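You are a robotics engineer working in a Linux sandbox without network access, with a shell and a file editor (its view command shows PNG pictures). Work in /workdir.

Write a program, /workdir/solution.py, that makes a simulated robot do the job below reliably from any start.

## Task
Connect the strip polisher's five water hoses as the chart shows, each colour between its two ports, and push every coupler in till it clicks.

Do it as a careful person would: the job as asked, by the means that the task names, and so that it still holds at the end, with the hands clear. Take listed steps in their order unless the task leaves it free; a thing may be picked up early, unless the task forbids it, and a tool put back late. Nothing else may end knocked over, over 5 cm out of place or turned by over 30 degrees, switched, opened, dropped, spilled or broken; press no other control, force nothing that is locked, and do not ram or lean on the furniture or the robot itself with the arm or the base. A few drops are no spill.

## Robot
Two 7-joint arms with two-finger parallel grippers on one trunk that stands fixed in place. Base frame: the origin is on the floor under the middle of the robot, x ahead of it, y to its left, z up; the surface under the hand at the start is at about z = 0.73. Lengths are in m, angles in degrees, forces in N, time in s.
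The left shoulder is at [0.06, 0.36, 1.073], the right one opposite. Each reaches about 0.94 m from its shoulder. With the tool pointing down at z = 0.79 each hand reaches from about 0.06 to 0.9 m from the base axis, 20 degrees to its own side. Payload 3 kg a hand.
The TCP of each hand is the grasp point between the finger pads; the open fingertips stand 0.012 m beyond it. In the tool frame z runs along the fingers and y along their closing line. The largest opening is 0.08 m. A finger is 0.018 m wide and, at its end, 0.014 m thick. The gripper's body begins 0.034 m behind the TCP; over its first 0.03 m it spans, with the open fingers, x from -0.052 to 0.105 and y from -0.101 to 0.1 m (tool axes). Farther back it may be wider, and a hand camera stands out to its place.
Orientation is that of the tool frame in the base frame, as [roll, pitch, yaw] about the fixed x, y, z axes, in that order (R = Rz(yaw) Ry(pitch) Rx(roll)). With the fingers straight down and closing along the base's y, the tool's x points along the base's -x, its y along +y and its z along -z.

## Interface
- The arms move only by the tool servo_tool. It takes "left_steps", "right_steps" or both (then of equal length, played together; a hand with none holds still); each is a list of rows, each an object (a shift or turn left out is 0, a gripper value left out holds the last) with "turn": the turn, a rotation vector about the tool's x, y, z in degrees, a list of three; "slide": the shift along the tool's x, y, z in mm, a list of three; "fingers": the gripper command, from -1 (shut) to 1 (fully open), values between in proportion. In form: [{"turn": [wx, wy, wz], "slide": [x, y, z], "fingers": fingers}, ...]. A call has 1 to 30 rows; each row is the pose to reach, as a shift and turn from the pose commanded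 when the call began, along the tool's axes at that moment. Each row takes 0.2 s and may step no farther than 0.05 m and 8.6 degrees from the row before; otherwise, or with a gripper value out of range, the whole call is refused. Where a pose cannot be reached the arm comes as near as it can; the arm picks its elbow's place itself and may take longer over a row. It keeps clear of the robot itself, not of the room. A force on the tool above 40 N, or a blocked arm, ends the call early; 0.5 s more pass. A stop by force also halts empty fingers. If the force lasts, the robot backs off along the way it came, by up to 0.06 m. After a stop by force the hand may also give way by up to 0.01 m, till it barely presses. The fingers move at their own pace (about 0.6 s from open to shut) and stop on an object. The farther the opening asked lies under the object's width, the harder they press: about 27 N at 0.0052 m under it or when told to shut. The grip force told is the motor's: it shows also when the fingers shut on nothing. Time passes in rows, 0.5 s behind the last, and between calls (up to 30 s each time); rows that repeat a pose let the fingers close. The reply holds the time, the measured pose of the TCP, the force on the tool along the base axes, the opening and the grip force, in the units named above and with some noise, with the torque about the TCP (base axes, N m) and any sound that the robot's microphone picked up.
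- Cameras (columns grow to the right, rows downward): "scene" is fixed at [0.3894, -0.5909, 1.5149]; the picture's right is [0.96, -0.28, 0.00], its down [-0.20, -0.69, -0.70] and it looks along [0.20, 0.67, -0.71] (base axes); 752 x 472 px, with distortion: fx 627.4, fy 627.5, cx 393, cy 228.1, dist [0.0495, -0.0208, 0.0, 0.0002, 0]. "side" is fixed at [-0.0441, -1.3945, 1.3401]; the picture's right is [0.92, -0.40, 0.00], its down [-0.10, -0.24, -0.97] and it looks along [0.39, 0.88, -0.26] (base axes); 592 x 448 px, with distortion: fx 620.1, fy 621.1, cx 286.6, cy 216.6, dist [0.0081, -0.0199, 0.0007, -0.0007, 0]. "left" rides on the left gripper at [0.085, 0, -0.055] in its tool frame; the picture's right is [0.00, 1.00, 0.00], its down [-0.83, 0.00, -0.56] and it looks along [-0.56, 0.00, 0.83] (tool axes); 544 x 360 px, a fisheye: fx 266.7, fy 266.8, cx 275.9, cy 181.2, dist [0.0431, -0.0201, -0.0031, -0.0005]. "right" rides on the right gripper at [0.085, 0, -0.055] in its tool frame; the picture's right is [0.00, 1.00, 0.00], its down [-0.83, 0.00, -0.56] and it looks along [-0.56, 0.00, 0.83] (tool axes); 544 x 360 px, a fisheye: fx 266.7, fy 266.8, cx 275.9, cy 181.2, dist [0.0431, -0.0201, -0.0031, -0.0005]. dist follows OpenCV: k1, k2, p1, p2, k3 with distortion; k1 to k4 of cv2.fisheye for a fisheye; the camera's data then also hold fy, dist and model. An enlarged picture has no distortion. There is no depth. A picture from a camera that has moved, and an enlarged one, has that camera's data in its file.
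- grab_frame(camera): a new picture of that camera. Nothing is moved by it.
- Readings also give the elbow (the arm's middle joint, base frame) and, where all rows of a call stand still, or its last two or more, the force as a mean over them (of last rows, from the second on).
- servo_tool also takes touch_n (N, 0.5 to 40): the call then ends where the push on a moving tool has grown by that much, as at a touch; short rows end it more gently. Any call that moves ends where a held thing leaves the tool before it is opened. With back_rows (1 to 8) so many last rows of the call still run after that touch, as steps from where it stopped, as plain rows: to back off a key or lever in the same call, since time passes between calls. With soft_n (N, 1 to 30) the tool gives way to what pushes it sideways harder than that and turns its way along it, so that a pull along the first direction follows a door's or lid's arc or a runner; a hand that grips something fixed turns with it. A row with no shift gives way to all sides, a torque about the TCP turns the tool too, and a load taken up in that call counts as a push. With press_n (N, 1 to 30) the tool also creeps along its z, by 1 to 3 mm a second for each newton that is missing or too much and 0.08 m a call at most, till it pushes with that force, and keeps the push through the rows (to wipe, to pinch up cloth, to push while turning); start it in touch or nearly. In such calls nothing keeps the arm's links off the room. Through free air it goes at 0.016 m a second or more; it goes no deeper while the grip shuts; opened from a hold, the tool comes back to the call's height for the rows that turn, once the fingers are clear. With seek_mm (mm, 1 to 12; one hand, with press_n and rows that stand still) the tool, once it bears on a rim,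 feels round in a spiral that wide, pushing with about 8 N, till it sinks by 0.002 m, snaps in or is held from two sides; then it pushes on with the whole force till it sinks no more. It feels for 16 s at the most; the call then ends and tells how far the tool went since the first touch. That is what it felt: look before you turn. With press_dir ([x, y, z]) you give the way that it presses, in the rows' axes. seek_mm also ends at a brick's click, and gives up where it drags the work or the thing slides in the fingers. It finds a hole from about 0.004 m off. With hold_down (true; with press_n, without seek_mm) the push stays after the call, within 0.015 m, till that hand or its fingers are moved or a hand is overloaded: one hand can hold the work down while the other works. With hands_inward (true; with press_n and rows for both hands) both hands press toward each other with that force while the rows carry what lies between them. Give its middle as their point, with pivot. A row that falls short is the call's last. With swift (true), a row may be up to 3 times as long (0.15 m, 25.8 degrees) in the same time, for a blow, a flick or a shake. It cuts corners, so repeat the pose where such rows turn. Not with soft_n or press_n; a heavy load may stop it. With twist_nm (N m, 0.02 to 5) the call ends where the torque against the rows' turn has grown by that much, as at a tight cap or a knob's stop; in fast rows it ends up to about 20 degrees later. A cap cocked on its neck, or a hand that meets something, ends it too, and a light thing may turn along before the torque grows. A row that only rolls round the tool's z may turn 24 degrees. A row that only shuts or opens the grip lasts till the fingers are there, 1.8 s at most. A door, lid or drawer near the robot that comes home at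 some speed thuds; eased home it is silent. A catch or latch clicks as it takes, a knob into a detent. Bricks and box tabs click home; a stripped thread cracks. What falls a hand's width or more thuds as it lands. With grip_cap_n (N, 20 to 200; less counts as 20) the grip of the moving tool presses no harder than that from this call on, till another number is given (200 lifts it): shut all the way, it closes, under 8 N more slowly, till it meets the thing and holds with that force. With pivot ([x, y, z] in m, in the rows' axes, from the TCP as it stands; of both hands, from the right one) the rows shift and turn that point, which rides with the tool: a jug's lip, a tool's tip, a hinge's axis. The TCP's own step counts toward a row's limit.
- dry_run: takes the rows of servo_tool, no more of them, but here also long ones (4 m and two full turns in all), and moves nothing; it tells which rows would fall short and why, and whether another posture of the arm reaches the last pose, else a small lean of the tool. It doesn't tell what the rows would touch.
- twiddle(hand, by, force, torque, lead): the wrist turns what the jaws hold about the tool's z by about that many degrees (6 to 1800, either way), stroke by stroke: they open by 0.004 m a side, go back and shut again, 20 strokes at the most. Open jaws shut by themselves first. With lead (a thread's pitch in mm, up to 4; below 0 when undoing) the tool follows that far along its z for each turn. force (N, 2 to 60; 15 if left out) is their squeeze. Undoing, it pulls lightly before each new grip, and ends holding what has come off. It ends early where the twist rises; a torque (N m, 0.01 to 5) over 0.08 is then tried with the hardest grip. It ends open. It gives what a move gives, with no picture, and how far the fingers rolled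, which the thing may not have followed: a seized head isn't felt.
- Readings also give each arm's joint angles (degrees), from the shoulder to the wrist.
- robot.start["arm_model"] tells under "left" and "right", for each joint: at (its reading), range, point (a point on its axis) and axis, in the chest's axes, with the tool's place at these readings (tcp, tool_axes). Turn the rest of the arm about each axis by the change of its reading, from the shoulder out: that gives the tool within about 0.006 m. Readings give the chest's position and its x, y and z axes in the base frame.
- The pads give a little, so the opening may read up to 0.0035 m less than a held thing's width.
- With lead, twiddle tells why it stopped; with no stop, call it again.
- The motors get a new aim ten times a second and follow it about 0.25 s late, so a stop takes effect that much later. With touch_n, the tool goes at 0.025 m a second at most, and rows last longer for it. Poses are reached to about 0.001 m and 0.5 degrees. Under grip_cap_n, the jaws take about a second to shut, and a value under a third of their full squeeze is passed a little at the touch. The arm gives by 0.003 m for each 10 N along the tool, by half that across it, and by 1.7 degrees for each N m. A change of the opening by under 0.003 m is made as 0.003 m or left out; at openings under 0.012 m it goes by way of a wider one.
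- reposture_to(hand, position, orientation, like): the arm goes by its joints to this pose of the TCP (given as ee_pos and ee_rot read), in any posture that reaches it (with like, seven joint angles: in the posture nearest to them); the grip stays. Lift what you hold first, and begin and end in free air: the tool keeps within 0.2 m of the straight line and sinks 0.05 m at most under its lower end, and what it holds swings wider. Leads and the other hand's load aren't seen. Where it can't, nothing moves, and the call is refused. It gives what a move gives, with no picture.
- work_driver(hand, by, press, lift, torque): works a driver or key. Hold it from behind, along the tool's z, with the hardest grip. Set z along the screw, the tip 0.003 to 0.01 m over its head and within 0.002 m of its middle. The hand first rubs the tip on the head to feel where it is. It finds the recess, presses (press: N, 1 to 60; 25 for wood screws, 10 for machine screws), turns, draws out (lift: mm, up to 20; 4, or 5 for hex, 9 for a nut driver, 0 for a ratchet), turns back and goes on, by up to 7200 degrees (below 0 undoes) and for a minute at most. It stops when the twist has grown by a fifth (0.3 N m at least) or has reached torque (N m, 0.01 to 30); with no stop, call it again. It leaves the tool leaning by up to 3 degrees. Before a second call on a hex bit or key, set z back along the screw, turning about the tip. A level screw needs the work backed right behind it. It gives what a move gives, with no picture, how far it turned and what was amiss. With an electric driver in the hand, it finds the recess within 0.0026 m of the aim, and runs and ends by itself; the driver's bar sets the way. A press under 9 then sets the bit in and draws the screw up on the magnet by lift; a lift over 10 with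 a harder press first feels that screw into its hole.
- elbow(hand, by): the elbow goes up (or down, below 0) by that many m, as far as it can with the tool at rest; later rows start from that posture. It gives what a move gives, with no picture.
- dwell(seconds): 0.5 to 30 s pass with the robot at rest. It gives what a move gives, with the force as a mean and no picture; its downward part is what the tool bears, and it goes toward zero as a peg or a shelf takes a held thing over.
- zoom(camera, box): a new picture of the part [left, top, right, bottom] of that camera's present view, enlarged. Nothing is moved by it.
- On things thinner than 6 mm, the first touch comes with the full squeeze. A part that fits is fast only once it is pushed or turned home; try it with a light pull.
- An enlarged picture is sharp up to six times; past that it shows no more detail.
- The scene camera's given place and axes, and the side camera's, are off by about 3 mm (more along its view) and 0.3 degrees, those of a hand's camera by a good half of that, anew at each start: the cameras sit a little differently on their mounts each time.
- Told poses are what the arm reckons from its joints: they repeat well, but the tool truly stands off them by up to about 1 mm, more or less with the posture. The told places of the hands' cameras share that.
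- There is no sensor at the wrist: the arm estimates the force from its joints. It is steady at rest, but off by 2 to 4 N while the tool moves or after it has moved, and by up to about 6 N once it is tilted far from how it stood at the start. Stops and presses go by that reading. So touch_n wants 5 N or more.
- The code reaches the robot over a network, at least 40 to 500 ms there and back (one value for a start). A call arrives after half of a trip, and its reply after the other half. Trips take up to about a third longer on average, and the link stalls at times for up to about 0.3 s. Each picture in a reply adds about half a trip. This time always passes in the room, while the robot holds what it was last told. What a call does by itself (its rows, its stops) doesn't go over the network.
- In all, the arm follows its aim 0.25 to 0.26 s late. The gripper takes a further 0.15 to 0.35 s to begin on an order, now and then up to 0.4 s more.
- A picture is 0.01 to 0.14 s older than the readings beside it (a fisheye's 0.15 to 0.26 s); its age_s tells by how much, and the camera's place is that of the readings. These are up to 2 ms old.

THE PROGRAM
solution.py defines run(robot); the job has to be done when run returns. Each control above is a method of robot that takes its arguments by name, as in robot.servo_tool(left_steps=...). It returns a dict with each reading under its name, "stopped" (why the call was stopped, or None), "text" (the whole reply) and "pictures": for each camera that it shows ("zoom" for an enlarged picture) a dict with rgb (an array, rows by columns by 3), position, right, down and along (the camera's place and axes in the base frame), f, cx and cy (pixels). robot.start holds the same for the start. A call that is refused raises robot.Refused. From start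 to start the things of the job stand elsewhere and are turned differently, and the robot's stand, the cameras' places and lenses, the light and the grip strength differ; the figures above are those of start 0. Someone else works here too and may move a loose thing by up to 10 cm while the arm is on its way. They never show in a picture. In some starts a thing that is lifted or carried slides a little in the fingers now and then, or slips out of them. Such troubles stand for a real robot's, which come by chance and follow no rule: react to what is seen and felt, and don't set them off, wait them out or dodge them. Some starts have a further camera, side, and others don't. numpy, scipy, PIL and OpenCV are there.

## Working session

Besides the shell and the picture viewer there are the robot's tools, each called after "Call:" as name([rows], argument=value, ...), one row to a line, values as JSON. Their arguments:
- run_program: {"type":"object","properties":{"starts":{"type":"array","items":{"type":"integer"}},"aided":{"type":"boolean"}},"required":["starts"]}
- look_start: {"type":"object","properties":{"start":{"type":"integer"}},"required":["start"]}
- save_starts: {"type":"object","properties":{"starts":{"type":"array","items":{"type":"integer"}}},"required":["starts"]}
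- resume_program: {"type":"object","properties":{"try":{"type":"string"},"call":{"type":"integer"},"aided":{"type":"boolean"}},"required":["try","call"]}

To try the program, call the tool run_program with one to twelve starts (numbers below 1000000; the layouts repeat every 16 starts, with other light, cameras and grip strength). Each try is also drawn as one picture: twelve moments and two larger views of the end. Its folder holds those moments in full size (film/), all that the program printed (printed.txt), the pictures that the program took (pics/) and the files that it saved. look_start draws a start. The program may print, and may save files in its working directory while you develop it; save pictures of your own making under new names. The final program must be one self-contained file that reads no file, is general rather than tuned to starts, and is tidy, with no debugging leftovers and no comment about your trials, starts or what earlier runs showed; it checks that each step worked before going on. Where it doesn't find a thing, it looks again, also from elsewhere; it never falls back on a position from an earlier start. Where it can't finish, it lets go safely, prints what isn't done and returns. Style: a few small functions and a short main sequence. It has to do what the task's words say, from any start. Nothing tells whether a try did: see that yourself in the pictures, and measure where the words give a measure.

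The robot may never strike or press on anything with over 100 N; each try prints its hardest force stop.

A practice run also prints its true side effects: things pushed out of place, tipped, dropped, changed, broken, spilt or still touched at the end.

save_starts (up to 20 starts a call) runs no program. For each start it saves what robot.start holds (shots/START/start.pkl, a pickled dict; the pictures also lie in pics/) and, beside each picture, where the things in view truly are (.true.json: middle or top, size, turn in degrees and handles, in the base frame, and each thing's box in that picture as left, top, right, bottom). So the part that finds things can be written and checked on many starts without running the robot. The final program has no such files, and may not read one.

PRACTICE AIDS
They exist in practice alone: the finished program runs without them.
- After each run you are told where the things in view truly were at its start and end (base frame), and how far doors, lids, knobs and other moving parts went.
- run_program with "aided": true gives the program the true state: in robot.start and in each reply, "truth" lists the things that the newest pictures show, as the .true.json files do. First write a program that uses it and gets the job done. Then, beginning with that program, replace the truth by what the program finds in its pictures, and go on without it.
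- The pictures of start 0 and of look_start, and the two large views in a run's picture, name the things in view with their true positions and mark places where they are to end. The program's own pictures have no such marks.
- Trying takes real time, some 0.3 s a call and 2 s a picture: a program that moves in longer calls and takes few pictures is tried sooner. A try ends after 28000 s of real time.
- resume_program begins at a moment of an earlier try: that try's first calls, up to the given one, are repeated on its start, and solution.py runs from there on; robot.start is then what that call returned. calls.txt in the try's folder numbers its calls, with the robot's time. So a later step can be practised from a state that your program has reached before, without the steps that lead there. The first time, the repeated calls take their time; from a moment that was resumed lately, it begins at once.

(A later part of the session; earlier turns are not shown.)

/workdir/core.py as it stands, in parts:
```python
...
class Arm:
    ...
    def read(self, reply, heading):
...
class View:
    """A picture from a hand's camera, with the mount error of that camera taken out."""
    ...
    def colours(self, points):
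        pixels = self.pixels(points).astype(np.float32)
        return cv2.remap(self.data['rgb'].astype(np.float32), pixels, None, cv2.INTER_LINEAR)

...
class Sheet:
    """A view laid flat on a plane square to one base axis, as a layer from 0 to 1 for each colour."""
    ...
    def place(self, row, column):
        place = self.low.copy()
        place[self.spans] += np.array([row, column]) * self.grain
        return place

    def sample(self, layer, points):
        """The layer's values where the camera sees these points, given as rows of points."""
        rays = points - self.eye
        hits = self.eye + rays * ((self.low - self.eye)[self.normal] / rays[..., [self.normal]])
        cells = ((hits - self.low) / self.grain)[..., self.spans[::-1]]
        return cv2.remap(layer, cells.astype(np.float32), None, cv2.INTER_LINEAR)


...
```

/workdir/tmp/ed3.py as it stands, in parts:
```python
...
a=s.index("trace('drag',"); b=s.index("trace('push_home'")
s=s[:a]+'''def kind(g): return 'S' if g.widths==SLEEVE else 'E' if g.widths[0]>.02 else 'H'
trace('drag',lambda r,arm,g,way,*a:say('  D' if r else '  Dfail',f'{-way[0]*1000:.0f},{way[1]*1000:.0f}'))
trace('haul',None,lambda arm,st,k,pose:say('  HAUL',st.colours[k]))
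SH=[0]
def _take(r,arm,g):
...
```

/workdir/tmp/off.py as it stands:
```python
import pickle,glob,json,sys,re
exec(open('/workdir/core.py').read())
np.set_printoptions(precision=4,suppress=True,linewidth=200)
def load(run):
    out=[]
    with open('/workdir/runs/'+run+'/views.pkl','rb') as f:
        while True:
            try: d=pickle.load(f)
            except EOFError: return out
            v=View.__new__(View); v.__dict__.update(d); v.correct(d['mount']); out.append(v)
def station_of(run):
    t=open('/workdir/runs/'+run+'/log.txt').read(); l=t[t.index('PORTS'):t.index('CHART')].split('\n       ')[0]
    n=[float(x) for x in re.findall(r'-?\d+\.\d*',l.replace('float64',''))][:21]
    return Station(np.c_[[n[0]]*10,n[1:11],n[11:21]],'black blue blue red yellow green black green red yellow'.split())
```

```bash
cd /workdir && cat src/dbg.py && cat cl.sh d2.sh && cat tmp/seat.py && cat tmp/mkres.py && cat tmp/ed1.py | head -20 && ls
```

```text
# ---- debug ----
import pickle, time, traceback, functools
np.set_printoptions(precision=4,suppress=True,linewidth=220)
def say(*a):
    with open('log.txt','a') as f: print(*a,file=f)
NOW=[0]; TAG=['']; TRUTH=[None]; CALLS=[0]
_read=Arm.read
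def read(self,reply,heading):
    self.reply=reply; NOW[0]=reply['t']; _read(self,reply,heading)
Arm.read=read
_move=Arm.move
def move(a,place=None,heading=None,tilt=None,opening=None,**o):
    goal=np.r_[a.place if place is None else place, a.heading if heading is None else heading, a.tilt if tilt is None else tilt]
    ok=_move(a,place,heading,tilt,opening,**o); r=a.reply
    extra=[l[:200] for l in r['text'].split('\n') if not l.startswith(('left_','right_','chest','t:','stopped')) and 'joints allow' not in l]
    say('      ',a.side[0],'#%d'%CALLS[0],r['t'],goal[:3].round(3),goal[3:].round(0),'err',((a.place-goal[:3])*1000).round(1),round(a.heading-goal[3],1),round(a.tilt-goal[4],1),'F',a.force,'w',a.opening,'q',np.round(r[a.side+'_joint angles']).astype(int),*[k for k in o if k not in('step','hold','press_dir')],(r['stopped'] or '')[:90],*extra)
    if TAG[0]=='let_go' and r['stopped']: say('  CAUGHT')
    if 'out of reach' in r['text'] and np.linalg.norm(a.place-goal[:3])>.004 and not r['stopped'] and 'press_n' not in o: say('  SHORT'+a.side[0])
    return ok
Arm.move=move
_vinit=View.__init__
def vinit(v,arm,box=None):
    _vinit(v,arm,box)
    with open('views.pkl','ab') as f: pickle.dump(dict(tag=TAG[0],data=v.data,side=v.side,mount=arm.mount.copy(),grey=v.grey,place=arm.place,turn=arm.turn.as_quat(),t=NOW[0],truth=TRUTH[0]),f)
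View.__init__=vinit
def true_poses(col):
    T=TRUTH[0]
    if not T: return []
    T=T['things'] if isinstance(T,dict) else T
    hose=[t for t in T if t['name']==col+' hose']; out=[]
    for t in T:
        if t['name']==col+' coupler':
            c=np.array(t['centre'])
            if hose:
                e=min((np.array(k) for k in hose[0]['corners']),key=lambda k:abs(np.linalg.norm(k-c)-.0225)); ax=(c-e)/np.linalg.norm(c-e)
                out.append(np.r_[c-.0025*ax,np.degrees(np.arctan2(ax[1],ax[0])),90-t['tilt']])
            else: out.append(np.r_[c,0,90-t['tilt']])
    return out
def terr(col,pose):
    P=true_poses(col)
    if not P or pose is None: return ''
    p=min(P,key=lambda p:np.linalg.norm(p[:3]-pose[:3])); e=(pose-p)[:3]*1000
    return f'ERR along {e@level(p[3]):.1f} lat {e@level(p[3]+90):.1f} z {e[2]:.1f} h {wrap(pose[3]-p[3]):.0f} truepitch {p[4]:.0f}' if np.abs(e).max()>2.5 or abs(wrap(pose[3]-p[3]))>6 else ''
ST=[None]; C0=[0]
def fp(p): return 'None' if p is None else f'(d{ST[0].face-p[0]:.3f} y{p[1]:.3f} z{p[2]:.3f}'+(f' h{p[3]%360:.0f} p{p[4]:.0f})' if len(p)>3 else ')')
def trace(name,after=None,before=None):
    f=globals()[name]
    def g(*a,**k):
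        old=TAG[0]; TAG[0]=name
        if before: before(*a,**k)
        r=f(*a,**k); TAG[0]=old
        if after: after(r,*a,**k)
        return r
    globals()[name]=g
trace('find_ports',lambda r,arms:say('PORTS',None if r is None else (np.median(r[:,0]).round(4),r[:,1].round(3),r[:,2].round(3))))
trace('find_chart',lambda r,*a:say('CHART',r))
trace('survey',lambda r,arms,st,turn:say(f'SURVEY {turn} #{CALLS[0]} t{NOW[0]} plugged {sorted(st.plugged)}',' '.join(f'{k}{st.colours[k][:3]}{fp(p)}' for k,p in r[1].items())),lambda arms,st,turn:ST.__setitem__(0,st))
SC=[0]; COV=[0]
def _fit(r,*a): SC[0]=max(SC[0],r[1])
_fc=fit_coupler
def fit_coupler(*a):
    r=_fc(*a); SC[0]=max(SC[0],r[1]); return r
trace('cover',lambda r,*a:COV.__setitem__(0,r))
def _insp(r,arm,col,pose):
    r,cov=r
    say('  I',arm.side[0],col,fp(r) if r is not None else 'NONE at'+fp(pose),f's{SC[0]:.2f}' if SC[0]<1.1 else '','' if r is None else f'r{room_for(ST[0],r[:3],r[3])*1000:.0f}'+(f' COV{COV[0]}' if cov else ''),terr(col,r))
trace('inspect',_insp,lambda *a:SC.__setitem__(0,0))
trace('seated',lambda r,arms,st:say('  SEAT out',sorted(st.plugged-r)))
trace('carry',lambda r,arm,*a:r or say('  SNAG' if arm.opening>.003 else '  LOST',fp(arm.place)))
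trace('work_on',None,lambda arm,st,sh,k,pose,tries,aside:aside or say('  ASIDE'))
trace('let_go')
def kind(g): return 'S' if g.widths==SLEEVE else 'E' if g.widths[0]>.02 else 'H'
trace('drag',lambda r,arm,g,way,*a:say('  D' if r else '  Dfail',f'{-way[0]*1000:.0f},{way[1]*1000:.0f}'))
trace('haul',None,lambda arm,st,k,pose:say('  HAUL',st.colours[k]))
trace('sweep',None,lambda arm,st,k,g:say('  SWEEP',st.colours[k],fp(g.place)))
SH=[0]
def _take(r,arm,g):
    k=kind(g); say('  '+k+(fp(np.r_[g.place-.0045*UP,g.heading,0])+(f' k{-4*g.tilt:.0f}' if g.tilt else '') if k=='H' else '')+(' no' if not r else f'{(ABOVE+(g.place-arm.place)@g.inward)*1000:.0f}' if k=='S' else ''))
trace('take',_take)
trace('push_home',lambda r,arm,aim,*a:say('  PUSH',r,*((arm.place-aim)*1000).round().astype(int)[:1 if r else 3],'n%d'%(CALLS[0]-C0[0]-2)),lambda *a:C0.__setitem__(0,CALLS[0]))
_rock=Arm.rock
def rock(a,turn,*b,**o):
    _rock(a,turn,*b,**o); say('       rock',turn,a.place,a.force,a.opening,a.reply['stopped'])
Arm.rock=rock
_run=run
def run(robot):
    class Spy:
        Refused=robot.Refused; start=robot.start
        def __getattr__(s,n):
            def call(**k):
                try: r=getattr(robot,n)(**k); CALLS[0]+=1
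                except robot.Refused as e: say('  REFUSED',n,str(e)[:150]); CALLS[0]+=1; raise
                if n in('zoom','grab_frame'): TRUTH[0]=r.get('truth')
                for l in r.get('text','').split('\n'):
                    if l.startswith('heard') and l!='heard: snap': say('  '+l.upper()[7:],NOW[0])
                if 'passed its limit' in (r.get('stopped') or ''): say('  FORCE#%d'%CALLS[0])
                return r
            return call
    try: _run(Spy())
    except Exception: say(traceback.format_exc()); print(traceback.format_exc()[-400:])
    say('END',NOW[0],ST[0] and sorted(ST[0].plugged)); print('END',NOW[0],ST[0] and len(ST[0].plugged))
for r in "$@"; do printf "== $r"; grep -v '^       \|^PORTS\|^CHART' /workdir/runs/$r/log.txt | sed -E 's/^(SURVEY [0-9]+) #.*/\1/; s/ p-?[01]\)/)/g; s/ z0\.7(3[5-9]|4[01])//g; s/([ dy(])0\./\1/g; s/([dyz])(-?)0\./\1\2/g; s/True/ok/g; s/^  I [lr] / /; s/ r[0-9]{2,3}//; s/PUSH ok -(1[7-9]|2[0-3]) n/OK/; s/SIDES /S/; s/yellow/yel/; s/black/blk/; s/green/grn/; s/[()]//g' | awk '{ if ($1=="SURVEY") printf "\n%s",$2; else printf " %s",$0 } END {print ""}' | sed -E 's/ +/ /g' | cut -c1-260; done
sh /workdir/det.sh "$@" | grep -v '\[180. 15.\]' | sed -E 's/ q \[[^]]*\]//; s/stops so far.*//; s/: the force on the tool changed.*/ touch/; s/ #[0-9]+//'
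exec(open('/workdir/tmp/off.py').read())
for run in sys.argv[1:]:
    st=station_of(run); V=[v for v in load(run) if v.tag=='seated']; res={}
    for v in V:
        k=int(np.argmin(abs(st.ports[:,1]-v.place[1]))); port=st.ports[k].copy(); port[0]=st.face
        outs=np.arange(.008,.02,.0001)
        sheet=Sheet(v,port-[.08,.05,0],port+[.02,.05,0],.0005)
        sc=likeness(sheet,st.colours[k],np.array([[port[0]-o,*port[1:],0,0] for o in outs]))
        res[k]=f'{v.side[0]}{outs[sc.argmax()]*1000:.1f}'
    print(run[4:],' '.join(res[k] for k in sorted(res)))
# mkres.py RUN plugged : solution.py that resumes with the station of that run
import sys,pickle,subprocess
exec(open('/workdir/tmp/off.py').read())
run,pl=sys.argv[1],sys.argv[2]
st=station_of(run); V=load(run)
m={v.side:(v.mount.tolist(),v.grey.tolist()) for v in V}
subprocess.run('sh build.sh',shell=True,cwd='/workdir')
open('/workdir/solution.py','a').write(f'''
def find_station(arms):
    st=Station(np.array({st.ports.tolist()}),{st.colours}); st.plugged={{{pl}}}
    for a in arms: a.mount,a.grey=map(np.array,{m}[a.side])
    say('PORTS',(st.face,st.ports[:,1].round(3),st.ports[:,2].round(3))); say('CHART')
    return st
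ROUNDS={sys.argv[3]}
''')
import re
def sub(path,a,b,n=1):
    s=open(path).read(); assert s.count(a)==n,(path,a,s.count(a)); open(path,'w').write(s.replace(a,b))
M,V,S,J='src/motion.py','src/vision.py','src/station.py','src/job.py'
sub(M,'''"""Goes there in a straight line; tells whether it went without a stop."""''','''"""Goes there in a straight line; tells whether it got there without a stop."""''')
sub(M,'''                return not reply['stopped']
''','''                return not reply['stopped'] and np.linalg.norm(self.place - goal[:3]) < 0.006

    def hover(self, target, height):
        """Holds the camera over a target, leaning back where the arm would be stretched."""
        for tilt in (10, 0, -10):
            place = target + Rotation.from_euler('y', tilt - 10, degrees=True).apply(height * UP)
            if self.spare_reach(place, 180, tilt) > 0:
                break
        self.move(place, 180, tilt, SIDE_OPENING, hold=3)
''')
sub(M,'''COLOURS = [*HUES, 'black']
''','''COLOURS = [*HUES, 'black']
SIDE_OPENING, END_OPENING = 0.024, 0.036
''')
build.sh
cl.sh
core.py
d2.sh
det.sh
gr.sh
lg.sh
old
pics
runs
shots
solution.py
src
start0
tmp
```

```bash
cd /workdir && ls runs | tail -20; cat det.sh; grep -n "PUSH" runs/033_s86/log.txt 2>/dev/null || ls runs/033*; 
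```

```text
026_start73
027_start73
028_start73
029_start73
030_start48
031_start63
032_start63
033_start80
033_start81
033_start82
033_start83
033_start85
033_start86
033_start88
033_start89
033_start91
033_start92
033_start93
033_start95
034_start80
# det.sh run fromRound [toRound]
awk -v a="$2" -v b="${3:-$2}" '/^SURVEY/{on=($2>=a&&$2<=b)} on' /workdir/runs/$1/log.txt | sed -E 's/ +/ /g; s/\[ /[/g; s/([ [-])0\./\1./g; s/stopped in row ([0-9]+) \((left|right) hand\)/STOP\1/; s/the (left|right) tool went since the first touch/went/' | cut -c1-${4:-250}
runs/033_start80:
calls.txt
film
film.png
log.txt
pics
printed.txt
solution.py
views.pkl

runs/033_start81:
calls.txt
film
film.png
log.txt
pics
printed.txt
solution.py
views.pkl

runs/033_start82:
calls.txt
film
film.png
log.txt
pics
printed.txt
solution.py
views.pkl

runs/033_start83:
calls.txt
film
film.png
log.txt
pics
printed.txt
solution.py
views.pkl

runs/033_start85:
calls.txt
film
film.png
log.txt
pics
printed.txt
solution.py
views.pkl

runs/033_start86:
calls.txt
film
film.png
log.txt
pics
printed.txt
solution.py
views.pkl

runs/033_start88:
calls.txt
film
film.png
log.txt
pics
printed.txt
solution.py
views.pkl

runs/033_start89:
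calls.txt
film
film.png
log.txt
pics
printed.txt
solution.py
views.pkl

runs/033_start91:
calls.txt
film
film.png
log.txt
pics
printed.txt
solution.py
views.pkl

runs/033_start92:
calls.txt
film
film.png
log.txt
pics
printed.txt
solution.py
views.pkl

runs/033_start93:
calls.txt
film
film.png
log.txt
pics
printed.txt
solution.py
views.pkl

runs/033_start95:
calls.txt
film
film.png
log.txt
pics
printed.txt
solution.py
views.pkl
```

```bash
cd /workdir && grep -B14 -A5 "PUSH True -14" runs/033_start86/log.txt | sed -E 's/ +/ /g; s/\[ /[/g; s/([ [-])0\./\1./g; s/ q \[[^]]*\]//' | cut -c1-260; echo; grep -h "PUSH" runs/033_*/log.txt | awk '{print $2,$3,$NF}' | sort | uniq -c; python tmp/seat.py 033_start80 033_start81 033_start82 033_start83 033_start85 033_start86 033_start88 033_start89 033_start91 033_start92 033_start93 033_start95
```

```text
 S13
 r #84 201.5 [.538 -.101 .8 ] [268. 35.] err [-1. -.8 -.2] -.0 .1 F [-.6 .4 -3.6] w .015 touch_n 
 r #85 203.6 [.552 -.079 .81 ] [310. 35.] err [1.1 .7 . ] -.1 .0 F [-1.8 .8 . ] w .015 touch_n 
 r #86 206.5 [.602 -.079 .81 ] [360. 35.] err [-.7 -.4 . ] .0 -.0 F [.1 .3 1.5] w .015 touch_n 
 r #87 208.6 [.628 -.079 .795] [360. 35.] err [.1 .2 .4] -.0 .0 F [-1.2 . 1. ] w .015 touch_n 
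 r #88 210.8 [.66 -.079 .795] [360. 35.] err [-11.9 -.4 -.2] -.1 -.0 F [-1. .8 .4] w .015 touch_n stopped in row 1 (right hand): the force on the tool changed by as much as was asked; the 
 r #89 228.3 [.648 -.079 .795] [360. 35.] err [5.2 .9 5.5] .6 -.5 F [-10.1 .9 -6.9] w .0151 seek_mm press_n the right tool went since the first touch: [.0032, .0008, .0054]
 rock [0, -5, 0] [.6555 -.0781 .8007] [-20.4 -.4 -4.2] .0146 None
 rock [0, 5, 0] [.6581 -.0782 .8012] [-24. -1.7 -1.7] .0146 None
 rock [0, 0, 4] [.6594 -.078 .8013] [-25.2 -2. .1] .0146 None
 rock [0, 0, -4] [.661 -.0781 .8014] [-20.3 .1 -3. ] .0146 None
 r #94 243.6 [.661 -.078 .801] [360. 34.] err [-.2 -.9 -.9] .5 1.2 F [-3.8 .9 -1.5] w .0146 seek_mm press_n stopped in row 1 (right hand): it sank and bears again, or is held from two sides; the com the right tool went since the first touch: [-.0004, -.0011, -
 rock [0, -8, 0] [.6638 -.0787 .7996] [-26.5 -3.7 .1] .0146 None
 r #96 247.1 [.656 -.079 .8 ] [361. 35.] err [7.9 .1 -. ] .2 .4 F [-6.4 -1.2 -3.9] w .0146 
 PUSH True -14 n7
 r #97 249.5 [.664 -.079 .8 ] [361. 35.] err [-.1 .8 .5] -.1 -.1 F [-5.1 .7 -1.4] w .0255 
 r #98 252.5 [.649 -.078 .851] [361. 35.] err [1.3 -.9 1.5] .1 .2 F [-3. -1.5 -.4] w .0257 touch_n 
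 r #99 255.8 [.65 -.079 .91 ] [361. 36.] err [.3 -.4 -.3] .1 -.1 F [-1.4 1.2 .2] w .0697 touch_n 
 r #100 257.6 [.507 -.08 .93 ] [361. 35.] err [-.3 -.1 -.8] -.1 .1 F [-1.1 -.6 1.5] w .0697 
 l #102 265.2 [.542 .327 .98 ] [180. 15.] err [-.1 1.4 .7] .2 -.0 F [1.4 -2. .9] w .0236 

      1 False -14 n10
      1 False -15 n10
      1 False -15 n6
      1 True -14 n1
      1 True -14 n2
      1 True -14 n7
      1 True -15 n1
      1 True -16 n1
      1 True -16 n2
      1 True -16 n7
      2 True -17 n2
      6 True -18 n1
      4 True -18 n2
      6 True -19 n1
      4 True -19 n2
     27 True -20 n1
      5 True -20 n2
     28 True -21 n1
     11 True -21 n2
      2 True -21 n3
     17 True -22 n1
      1 True -22 n2
      1 True -23 n1
start80 l13.5 l14.0 l13.5 l13.5 l15.5 l13.0 l12.1 r14.0 r14.0 r15.5
start81 l13.0 l14.0 l13.5 l14.0 l15.9 l13.5 l13.5 r11.0 r13.0 r14.6
start82 l13.0 l13.5 l13.5 l14.0 l15.5 l13.0 l13.0 r11.5 r13.5 r9.0
start83 l13.0 l13.5 l13.2 l13.5 l15.0 l13.0 l13.0 l13.5 r14.0 r16.0
start85 l13.0 l15.3 l14.0 l14.0 l15.0 l13.1 l12.5 l13.0 r14.0 r9.5
start86 l13.5 l14.0 l13.5 l13.5 l15.3 l13.5 l13.0 r13.1 r15.5 r15.0
start88 l12.5 l13.5 l12.5 l13.5 l15.5 l13.0 l12.5 r13.5 r14.0 r15.5
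start89 l12.5 l13.5 l13.5 l14.0 l15.5 l14.0 l14.0 r12.5 r13.5 r15.0
start91 l12.5 l13.5 l13.2 l13.0 l15.0 l13.0 l12.7 r14.0 r14.0 r15.5
start92 l13.5 l14.0 l13.5 l13.5 l15.0 l13.5 l12.7 l13.5 r14.0 r16.0
start93 l13.0 l13.5 l13.5 l14.0 l15.3 l13.5 l13.5 r12.9 r14.5 r15.5
start95 l13.5 l14.4 l14.0 l14.5 l15.5 l14.0 l13.5 l12.5 r12.1 r16.0
```

```bash
cd /workdir && cat tmp/off.py; cat runs/033_start86/printed.txt | head -30; sh cl.sh 033_start80 033_start81 033_start82 033_start83 033_start88 033_start89 033_start91 033_start92 033_start93 033_start95 | grep -E '==|SNAG|POP|THUD|False|FORCE|HAUL|SWEEP|SHORT|LOST|NONE|CAUGHT| no|fail|REF' | cut -c1-220
```

```text
import pickle,glob,json,sys,re
exec(open('/workdir/core.py').read())
np.set_printoptions(precision=4,suppress=True,linewidth=200)
def load(run):
    out=[]
    with open('/workdir/runs/'+run+'/views.pkl','rb') as f:
        while True:
            try: d=pickle.load(f)
            except EOFError: return out
            v=View.__new__(View); v.__dict__.update(d); v.correct(d['mount']); out.append(v)
def station_of(run):
    t=open('/workdir/runs/'+run+'/log.txt').read(); l=t[t.index('PORTS'):t.index('CHART')].split('\n       ')[0]
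    n=[float(x) for x in re.findall(r'-?\d+\.\d*',l.replace('float64',''))][:21]
    return Station(np.c_[[n[0]]*10,n[1:11],n[11:21]],'black blue blue red yellow green black green red yellow'.split())
END 1238.5 10
== 033_start80
== 033_start81
6 ASIDE yel d020 y277 h72 r-72 COV50 E SHORTl SNAG d086 y270 z765 SHORTl D 128,-24
== 033_start82
16 grn d223 y-163 h259 p-2 COV72 S no grn d222 y-164 h259 COV52 E D -22,-44
== 033_start83
9 red d157 y400 h68 FORCE#265 S8 OK1
12 grn d210 y361 h89 S12 FORCE#358 PUSH False -14 -1 3 n10
== 033_start88
9 blue d200 y189 h259 S no blue d200 y189 h257 E D -68,-56
== 033_start89
13 grn d219 y251 h101 S13 PUSH False -15 0 3 n10
== 033_start91
6 ASIDE yel d037 y274 h63 r-46 E SHORTl SNAG d070 y268 z777 SHORTl D 71,-32
10 blue d198 y165 h249 COV94 S no blue d199 y168 h252 COV67 E D -55,24
== 033_start92
== 033_start93
== 033_start95
```

```bash
cd /workdir && cat > tmp/seatpic.py <<'E'
exec(open('/workdir/tmp/off.py').read())
rows=[]
for run in sys.argv[1:]:
    st=station_of(run); V=[v for v in load(run) if v.tag=='seated']; res={}
    for v in V:
        k=int(np.argmin(abs(st.ports[:,1]-v.place[1]))); port=st.ports[k].copy(); port[0]=st.face
        sheet=Sheet(v,port-[.045,.018,0],port+[.02,.018,0],.0002)
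        im=np.clip(sheet.rgb*150,0,255).astype(np.uint8)[::-1,::-1].copy()
        im[100,:10]=(255,0,255)
        res[k]=im
    rows.append(np.hstack([res[k] for k in sorted(res)]))
    print(run, (V[0].eye-V[0].place), st.face-V[0].eye[0], V[0].eye[2])
cv2.imwrite('/workdir/tmp/a.png',np.vstack(rows)[...,::-1])
E
python tmp/seatpic.py 033_start85 033_start86 033_start82
```

```text
033_start85 [-0.0741 -0.0004  0.0678] 0.0848822292542819 0.9998100726744888
033_start86 [-0.0747  0.0015  0.0699] 0.08446315136382743 1.001609355592259
033_start82 [-0.076   0.0009  0.0684] 0.08637801910035103 0.9993377513073893
```

View /workdir/tmp/a.png

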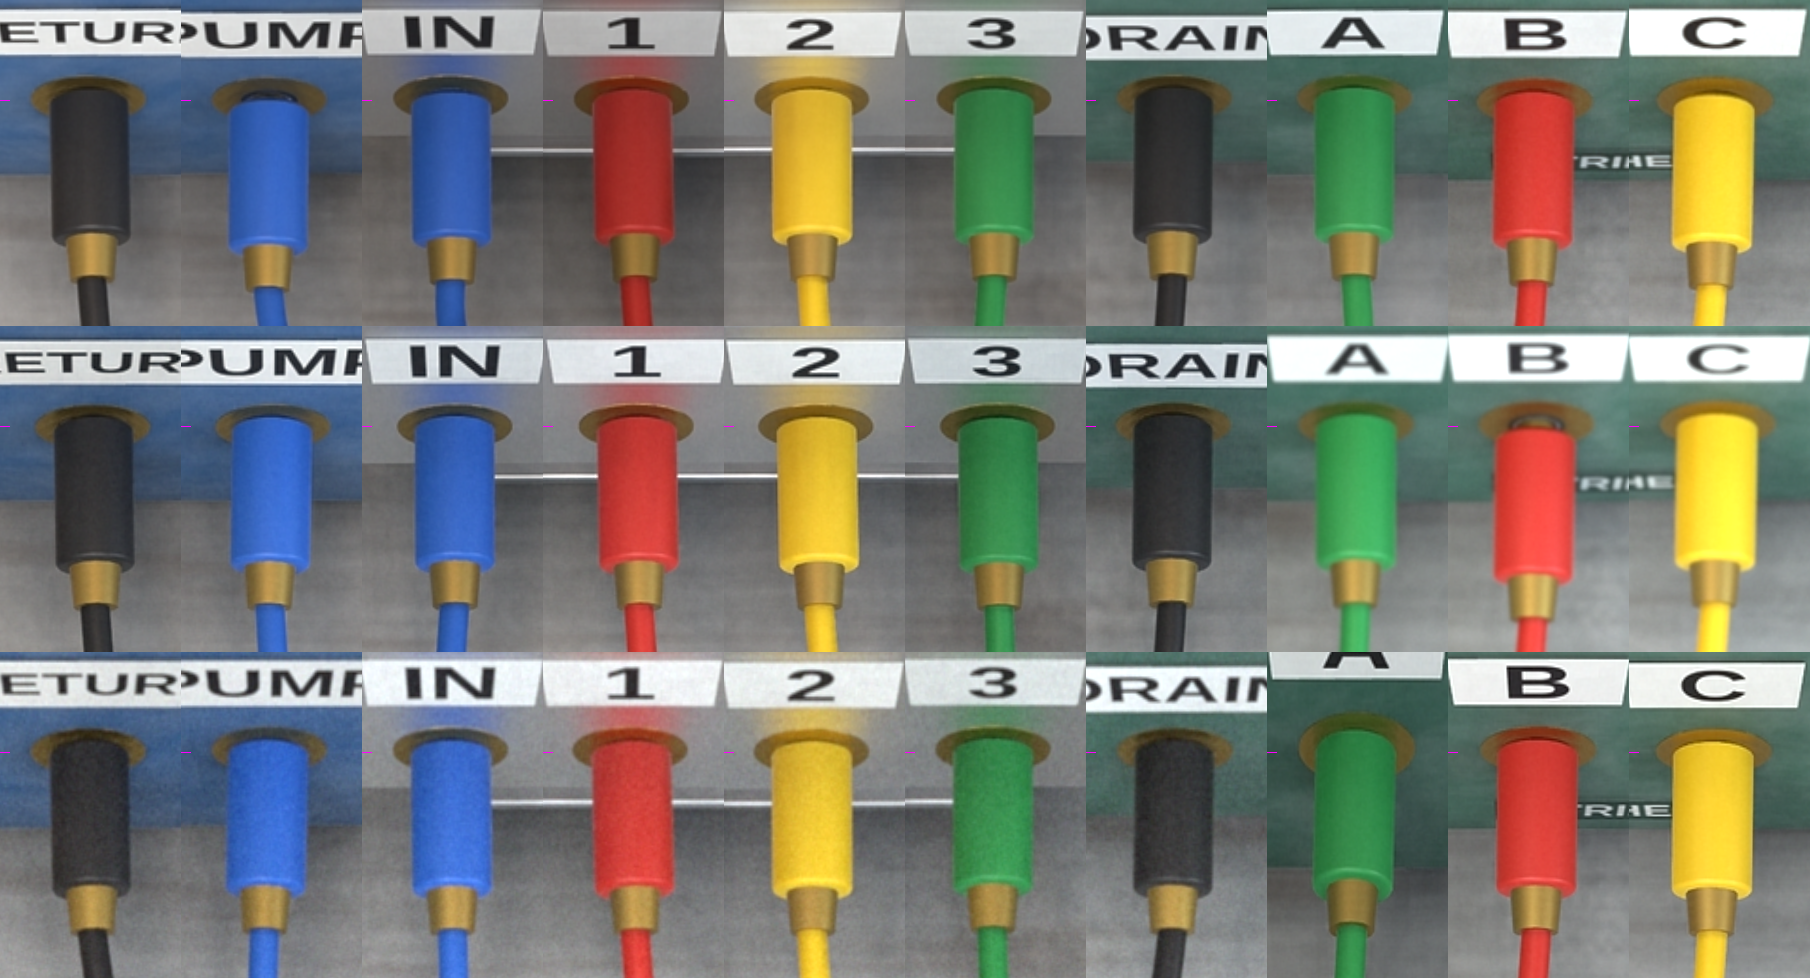

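```bash
cd /workdir && cat > tmp/gap0.py <<'E'
exec(open('/workdir/tmp/off.py').read())
import os
out=[]
for run in sorted(os.listdir('/workdir/runs')):
    if run[:3] not in ('020','021','022','023','024','025','033') or not os.path.exists(f'/workdir/runs/{run}/views.pkl'): continue
    try: st=station_of(run)
    except Exception as e: print(run,e); continue
    V=[v for v in load(run) if v.tag=='seated']; res={}
    for v in V:
        k=int(np.argmin(abs(st.ports[:,1]-v.place[1]))); port=st.ports[k].copy(); port[0]=st.face
        res[k]=(dict(v.__dict__),port,st.colours[k])
    if res: out.append((run,res))
pickle.dump(out,open('/workdir/tmp/seatviews.pkl','wb')); print([(r,len(x)) for r,x in out])
E
python tmp/gap0.py
cat > tmp/gap1.py <<'E'
exec(open('/workdir/tmp/off.py').read())
D=pickle.load(open('/workdir/tmp/seatviews.pkl','rb'))
from scipy.ndimage import gaussian_filter1d as gf
def m_layer(v,sheet,port,col):
    gaps=np.arange(-.004,.012,.0001)
    rim=port+[-.028,0,-.0045]+np.outer([-1,1],[0,.0066,0])
    p=sheet.sample(sheet.layers[col],rim[:,None]-np.outer(gaps,[1,0,0])).mean(0)
    return gaps[np.argmin(gf(p,6,order=1))]
def m_rgb(v,sheet,port,col):
    gaps=np.arange(-.004,.012,.0001)
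    rim=port+[-.028,0,-.0045]+np.outer([-1,1],[0,.0064,0])
    p=v.colours(rim[:,None]-np.outer(gaps,[1,0,0])).mean(0)/v.grey
    p=p-p.mean(1,keepdims=True)*(0 if col=='black' else 1)
    own=p[:8].mean(0); 
    d=gf(p,6,axis=0,order=1)
    s=d.sum(1) if col=='black' else -d@own
    return gaps[np.argmax(s)]
for name,m in (('layer',m_layer),('rgb',m_rgb)):
    print(name)
    for run,res in D:
        o=[]
        for k in sorted(res):
            d,port,col=res[k]; v=View.__new__(View); v.__dict__.update(d)
            sheet=Sheet(v,port-[.08,.05,0],port+[.02,.05,0],.0005)
            o.append(f'{v.side[0]}{m(v,sheet,port,col)*1000:5.1f}')
        print(run,' '.join(o))
E
python tmp/gap1.py
```

```text
[('020_start11', 5), ('020_start13', 5), ('020_start20', 5), ('020_start28', 5), ('020_start31', 5), ('021_start2', 5), ('021_start28', 5), ('021_start5', 5), ('021_start8', 5), ('021_start9', 5), ('022_start33', 5), ('022_start34', 5), ('022_start36', 5), ('022_start37', 5), ('022_start41', 5), ('022_start44', 5), ('024_start48', 10), ('024_start51', 10), ('024_start54', 10), ('024_start55', 10), ('024_start58', 10), ('024_start60', 10), ('024_start62', 10), ('024_start63', 10), ('025_start63', 10), ('025_start65', 10), ('025_start66', 10), ('025_start68', 10), ('025_start69', 10), ('025_start71', 10), ('025_start72', 10), ('025_start75', 10), ('025_start76', 10), ('025_start77', 10), ('025_start79', 10), ('033_start80', 10), ('033_start81', 10), ('033_start82', 10), ('033_start83', 10), ('033_start85', 10), ('033_start86', 10), ('033_start88', 10), ('033_start89', 10), ('033_start91', 10), ('033_start92', 10), ('033_start93', 10), ('033_start95', 10)]
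layer
020_start11 l -0.8 l -0.7 l -1.4 r -0.6 r -0.4
020_start13 l -0.0 l -0.1 l -2.1 r -0.9 r -0.8
020_start20 l -0.7 l  0.5 l -1.4 r  0.6 r  0.4
020_start28 l -0.8 l -1.1 l -0.8 r -1.3 r -0.6
020_start31 l -0.6 l -0.2 l -0.9 r -0.0 r  0.1
021_start2 l -0.8 l -0.4 l -2.8 r -2.0 r -0.4
021_start28 l -0.8 l -0.5 l -1.0 r -0.8 r -0.9
021_start5 l -1.6 l -0.8 l -1.2 r -0.2 r -0.5
021_start8 l -1.0 l -0.6 l -1.0 r -0.7 r -0.4
021_start9 l -0.4 l -0.5 l -1.2 r  0.5 r  0.8
022_start33 l -1.5 l -0.8 l -1.5 r  0.7 r  0.3
022_start34 l -0.4 l -0.2 l -1.2 r -1.5 r -0.2
022_start36 l -0.8 l -0.2 l -1.9 r -0.4 r  0.3
022_start37 l -0.6 l -0.4 l -1.1 r  0.1 r  0.1
022_start41 l -0.4 l -0.0 l -1.9 r -0.0 r -0.1
022_start44 l -0.2 l  1.3 l  0.3 r -0.2 r -0.4
024_start48 l -1.3 l -1.3 l -1.6 l -1.2 l -0.9 l -1.7 l -1.5 r -2.1 r -2.1 r -2.2
024_start51 l -1.5 l -1.0 l -1.2 l -1.0 l -1.2 l -1.2 l -1.3 l -1.6 r -0.6 r -0.8
024_start54 l -0.5 l -0.1 l  1.0 l  0.1 l -0.3 l -0.5 l -0.5 r -0.6 r -0.3 r -0.2
024_start55 l -0.5 l -1.1 l -0.7 l -0.6 l -0.6 l -1.1 l -1.4 r -0.7 r -0.6 r -0.4
024_start58 l -1.3 l -1.2 l -0.7 l -0.9 l -0.4 l -1.6 l -1.2 l -1.3 r -0.5 r -0.6
024_start60 l -1.3 l -0.8 l -0.9 l -0.5 l -0.6 l -1.5 l -1.3 l -1.2 r -0.7 r -0.3
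024_start62 l -0.6 l -0.1 l -0.4 l -0.2 l -0.4 l -0.7 l -0.6 r -0.5 r -0.4 r -0.0
024_start63 l -0.2 l -0.3 l -0.5 l  0.3 l -0.6 l -0.5 l -1.0 l  1.7 r -2.3 r -0.2
025_start63 l -0.5 l  0.3 l -0.5 l -0.4 l -0.7 l -1.4 l -1.3 l -1.2 r -0.3 r -0.1
025_start65 l -0.6 l -0.3 l  0.8 l -0.5 l -0.3 l -1.4 l -1.2 r -0.4 r -0.0 r -0.2
025_start66 l -1.2 l -1.0 l -1.0 l -1.0 l -1.1 l -1.2 l -1.2 r  0.2 r  0.2 r  0.6
025_start68 l -0.9 l -0.2 l -0.5 l -0.0 l  0.1 l -0.6 l -0.4 r -0.5 r -0.1 r -0.3
025_start69 l -1.1 l -0.4 l -0.7 l -0.4 l -0.3 l -0.9 l -0.6 l -0.2 r  0.1 r  0.1
025_start71 l -0.9 l -1.0 l -0.6 l -0.5 l  0.1 l -0.8 l -1.1 r -0.2 r -0.4 r  0.3
025_start72 l -1.1 l -1.5 l -1.0 l -0.8 l -0.0 l -1.0 l -0.6 r -0.7 r -0.4 r -0.4
025_start75 l -1.1 l -1.2 l -1.1 l -0.8 l -0.7 l -1.3 l -1.4 r -0.8 r -0.2 r -0.0
025_start76 l -1.0 l -0.4 l -0.9 l -0.5 l -0.3 l -0.6 l -1.0 l -1.2 r -0.6 r -0.4
025_start77 l -1.6 l -1.2 l -0.6 l -0.9 l -0.6 l -1.4 l -1.1 r -1.1 r -0.9 r -0.7
025_start79 l -2.4 l -1.6 l -1.1 l -0.7 l -0.5 l -1.3 l -1.3 l -0.9 r -0.1 r -0.0
033_start80 l -0.3 l -0.2 l -0.6 l -0.5 l -0.6 l -1.1 l -2.2 r -0.1 r -0.3 r  0.1
033_start81 l -0.7 l -0.5 l -0.5 l -0.2 l -0.3 l -0.8 l -0.5 r -2.0 r -1.3 r -0.8
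033_start82 l -0.7 l -1.0 l -0.5 l -0.3 l -0.3 l -1.2 l -0.8 r -1.2 r -0.5 r -0.2
033_start83 l -0.9 l -0.9 l -0.7 l -0.5 l -0.6 l -1.3 l -1.1 l -0.7 r  0.1 r  0.4
033_start85 l -0.7 l  1.3 l -0.2 l -0.3 l -0.5 l -1.0 l -1.2 l -1.3 r -0.0 r  0.8
033_start86 l -0.6 l -0.3 l -0.4 l -0.3 l -0.1 l -0.5 l -0.8 r -0.9 r  2.1 r -0.7
033_start88 l -1.3 l -1.1 l -1.2 l -0.8 l -0.7 l -1.1 l -1.0 r -0.8 r -0.3 r -0.1
033_start89 l -1.3 l -0.9 l -0.5 l -0.3 l -0.2 l -0.4 l -0.1 r -0.9 r -0.6 r -0.6
033_start91 l -1.2 l -1.2 l -0.8 l -1.1 l -0.6 l -1.0 l -1.0 r -0.3 r -0.2 r -0.2
033_start92 l  0.2 l -0.4 l -0.6 l -0.5 l -0.3 l -0.7 l -1.0 l -0.8 r  0.1 r  0.3
033_start93 l -0.7 l -0.6 l -0.3 l -0.1 l -0.2 l -0.7 l -0.9 r -0.2 r  0.1 r -0.2
033_start95 l -0.5 l -0.2 l -0.1 l  0.2 l  0.1 l -0.5 l -0.5 l -0.3 r -0.3 r -0.3
rgb
020_start11 l -0.7 l -0.9 l -1.0 r -0.7 r -0.6
020_start13 l -0.0 l -0.2 l -2.0 r -0.9 r -0.9
020_start20 l -0.6 l  0.3 l -1.3 r  0.5 r  0.2
020_start28 l -0.7 l -1.7 l -0.8 r -0.8 r -0.8
020_start31 l -0.4 l -0.4 l -0.5 r -0.1 r -0.2
021_start2 l -0.8 l -0.6 l -2.8 r -1.9 r -1.0
021_start28 l -0.7 l -1.0 l -0.7 r -0.9 r -1.2
021_start5 l -1.2 l -1.1 l -0.8 r  0.2 r -0.5
021_start8 l -1.1 l -0.7 l -0.8 r -0.7 r -0.4
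021_start9 l -0.3 l -0.7 l -0.8 r  0.4 r  0.4
022_start33 l -1.0 l -0.9 l -1.0 r  0.7 r  0.2
022_start34 l -0.6 l -0.4 l -0.8 r -1.5 r -0.3
022_start36 l -0.4 l -0.3 l -1.9 r -0.0 r  0.1
022_start37 l -0.5 l -0.5 l -0.7 r  0.1 r -0.1
022_start41 l -0.4 l -0.2 l -1.7 r -0.1 r -0.2
022_start44 l  0.1 l  0.9 l  0.2 r -0.1 r -1.3
024_start48 l -1.0 l -1.5 l -1.6 l -1.3 l -1.1 l -1.4 l -1.2 r -2.1 r -2.4 r -2.4
024_start51 l -1.1 l -0.9 l -1.1 l -1.2 l -1.4 l -0.9 l -1.0 l -1.2 r -0.8 r -0.9
024_start54 l -0.3 l -0.1 l  1.0 l -0.1 l -0.4 l -0.3 l -0.2 r -0.3 r -0.3 r -0.4
024_start55 l -0.2 l -1.3 l -0.6 l -0.7 l -0.7 l -0.8 l -1.1 r -0.4 r -0.8 r -0.5
024_start58 l -0.9 l -1.2 l -0.6 l -1.0 l -0.6 l -1.4 l -0.8 l -1.0 r -0.5 r -0.6
024_start60 l -0.9 l -0.8 l -1.0 l -0.7 l -0.9 l -1.3 l -1.1 l -0.9 r -1.2 r -1.5
024_start62 l -0.3 l -0.1 l -0.4 l -0.3 l -0.5 l -0.3 l -0.3 r -0.2 r -0.4 r -0.3
024_start63 l  0.1 l -0.4 l -0.4 l  0.1 l -0.9 l -0.2 l -0.7 l  1.9 r -2.8 r -0.4
025_start63 l -0.3 l  0.2 l -0.4 l -0.5 l -0.9 l -1.0 l -1.0 l -0.9 r -0.4 r -0.2
025_start65 l -0.4 l -0.3 l  0.7 l -0.6 l -0.7 l -1.4 l -1.4 r -0.1 r -0.6 r -1.5
025_start66 l -1.0 l -1.1 l -1.0 l -1.1 l -1.2 l -0.9 l -0.9 r  0.3 r  0.2 r -0.5
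025_start68 l -0.5 l -0.2 l -0.6 l -0.2 l -0.3 l -0.2 l -0.1 r -0.1 r -0.2 r -0.4
025_start69 l -1.1 l -0.3 l -0.7 l -0.7 l -0.5 l -0.6 l -0.3 l  0.1 r -0.0 r -0.0
025_start71 l -0.4 l -1.4 l -0.5 l -0.6 l -0.2 l -0.5 l -0.7 r -0.1 r -0.4 r  0.1
025_start72 l -0.7 l -1.9 l -1.0 l -0.9 l -0.1 l -0.7 l -0.4 r -0.4 r -0.4 r -0.4
025_start75 l -0.8 l -1.2 l -1.0 l -0.9 l -0.9 l -1.0 l -1.1 r -0.5 r -0.4 r -1.1
025_start76 l -0.7 l -0.4 l -0.9 l -0.6 l -0.5 l -0.3 l -1.1 l -0.9 r -0.6 r -0.4
025_start77 l -1.1 l -1.7 l -0.7 l -1.0 l -0.9 l -1.1 l -0.7 r -0.9 r -1.0 r -0.8
025_start79 l -2.4 l -1.8 l -1.1 l -0.9 l -0.9 l -0.9 l -0.9 l -0.6 r -0.4 r -0.7
033_start80 l -0.1 l -0.2 l -0.6 l -0.9 l -0.7 l -0.9 l -2.0 r  0.1 r -0.7 r -0.1
033_start81 l -0.5 l -0.7 l -0.5 l -0.3 l -0.7 l -0.7 l -0.3 r -1.8 r -1.4 r -0.9
033_start82 l -0.3 l -1.3 l -0.5 l -0.4 l -0.4 l -1.1 l -0.5 r -1.2 r -0.5 r -1.2
033_start83 l -0.5 l -0.8 l -0.6 l -0.6 l -0.7 l -1.3 l -1.1 l -0.4 r -0.1 r  0.3
033_start85 l -0.4 l  1.4 l -0.1 l -0.4 l -0.7 l -0.7 l -1.0 l -1.0 r -0.4 r -0.1
033_start86 l -0.7 l -0.2 l -0.3 l -0.7 l -0.4 l -0.2 l -0.8 r -0.7 r  1.8 r -0.9
033_start88 l -1.0 l -1.4 l -1.1 l -1.2 l -1.1 l -0.8 l -0.7 r -0.5 r -0.4 r -0.4
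033_start89 l -1.0 l -0.8 l -0.4 l -0.4 l -0.3 l -0.1 l  0.2 r -0.6 r -0.8 r -0.7
033_start91 l -1.0 l -1.5 l -0.7 l -1.2 l -0.7 l -0.8 l -0.7 r -0.1 r -0.2 r -0.5
033_start92 l -0.1 l -0.4 l -0.5 l -0.6 l -0.5 l -0.4 l -0.7 l -0.5 r -0.4 r -0.0
033_start93 l -0.3 l -0.7 l -0.2 l -0.2 l -0.4 l -0.3 l -1.2 r  0.1 r -0.0 r -0.6
033_start95 l -0.2 l -0.5 l -0.0 l  0.1 l -0.3 l -0.2 l -0.0 l -0.0 r -0.8 r -0.5
```

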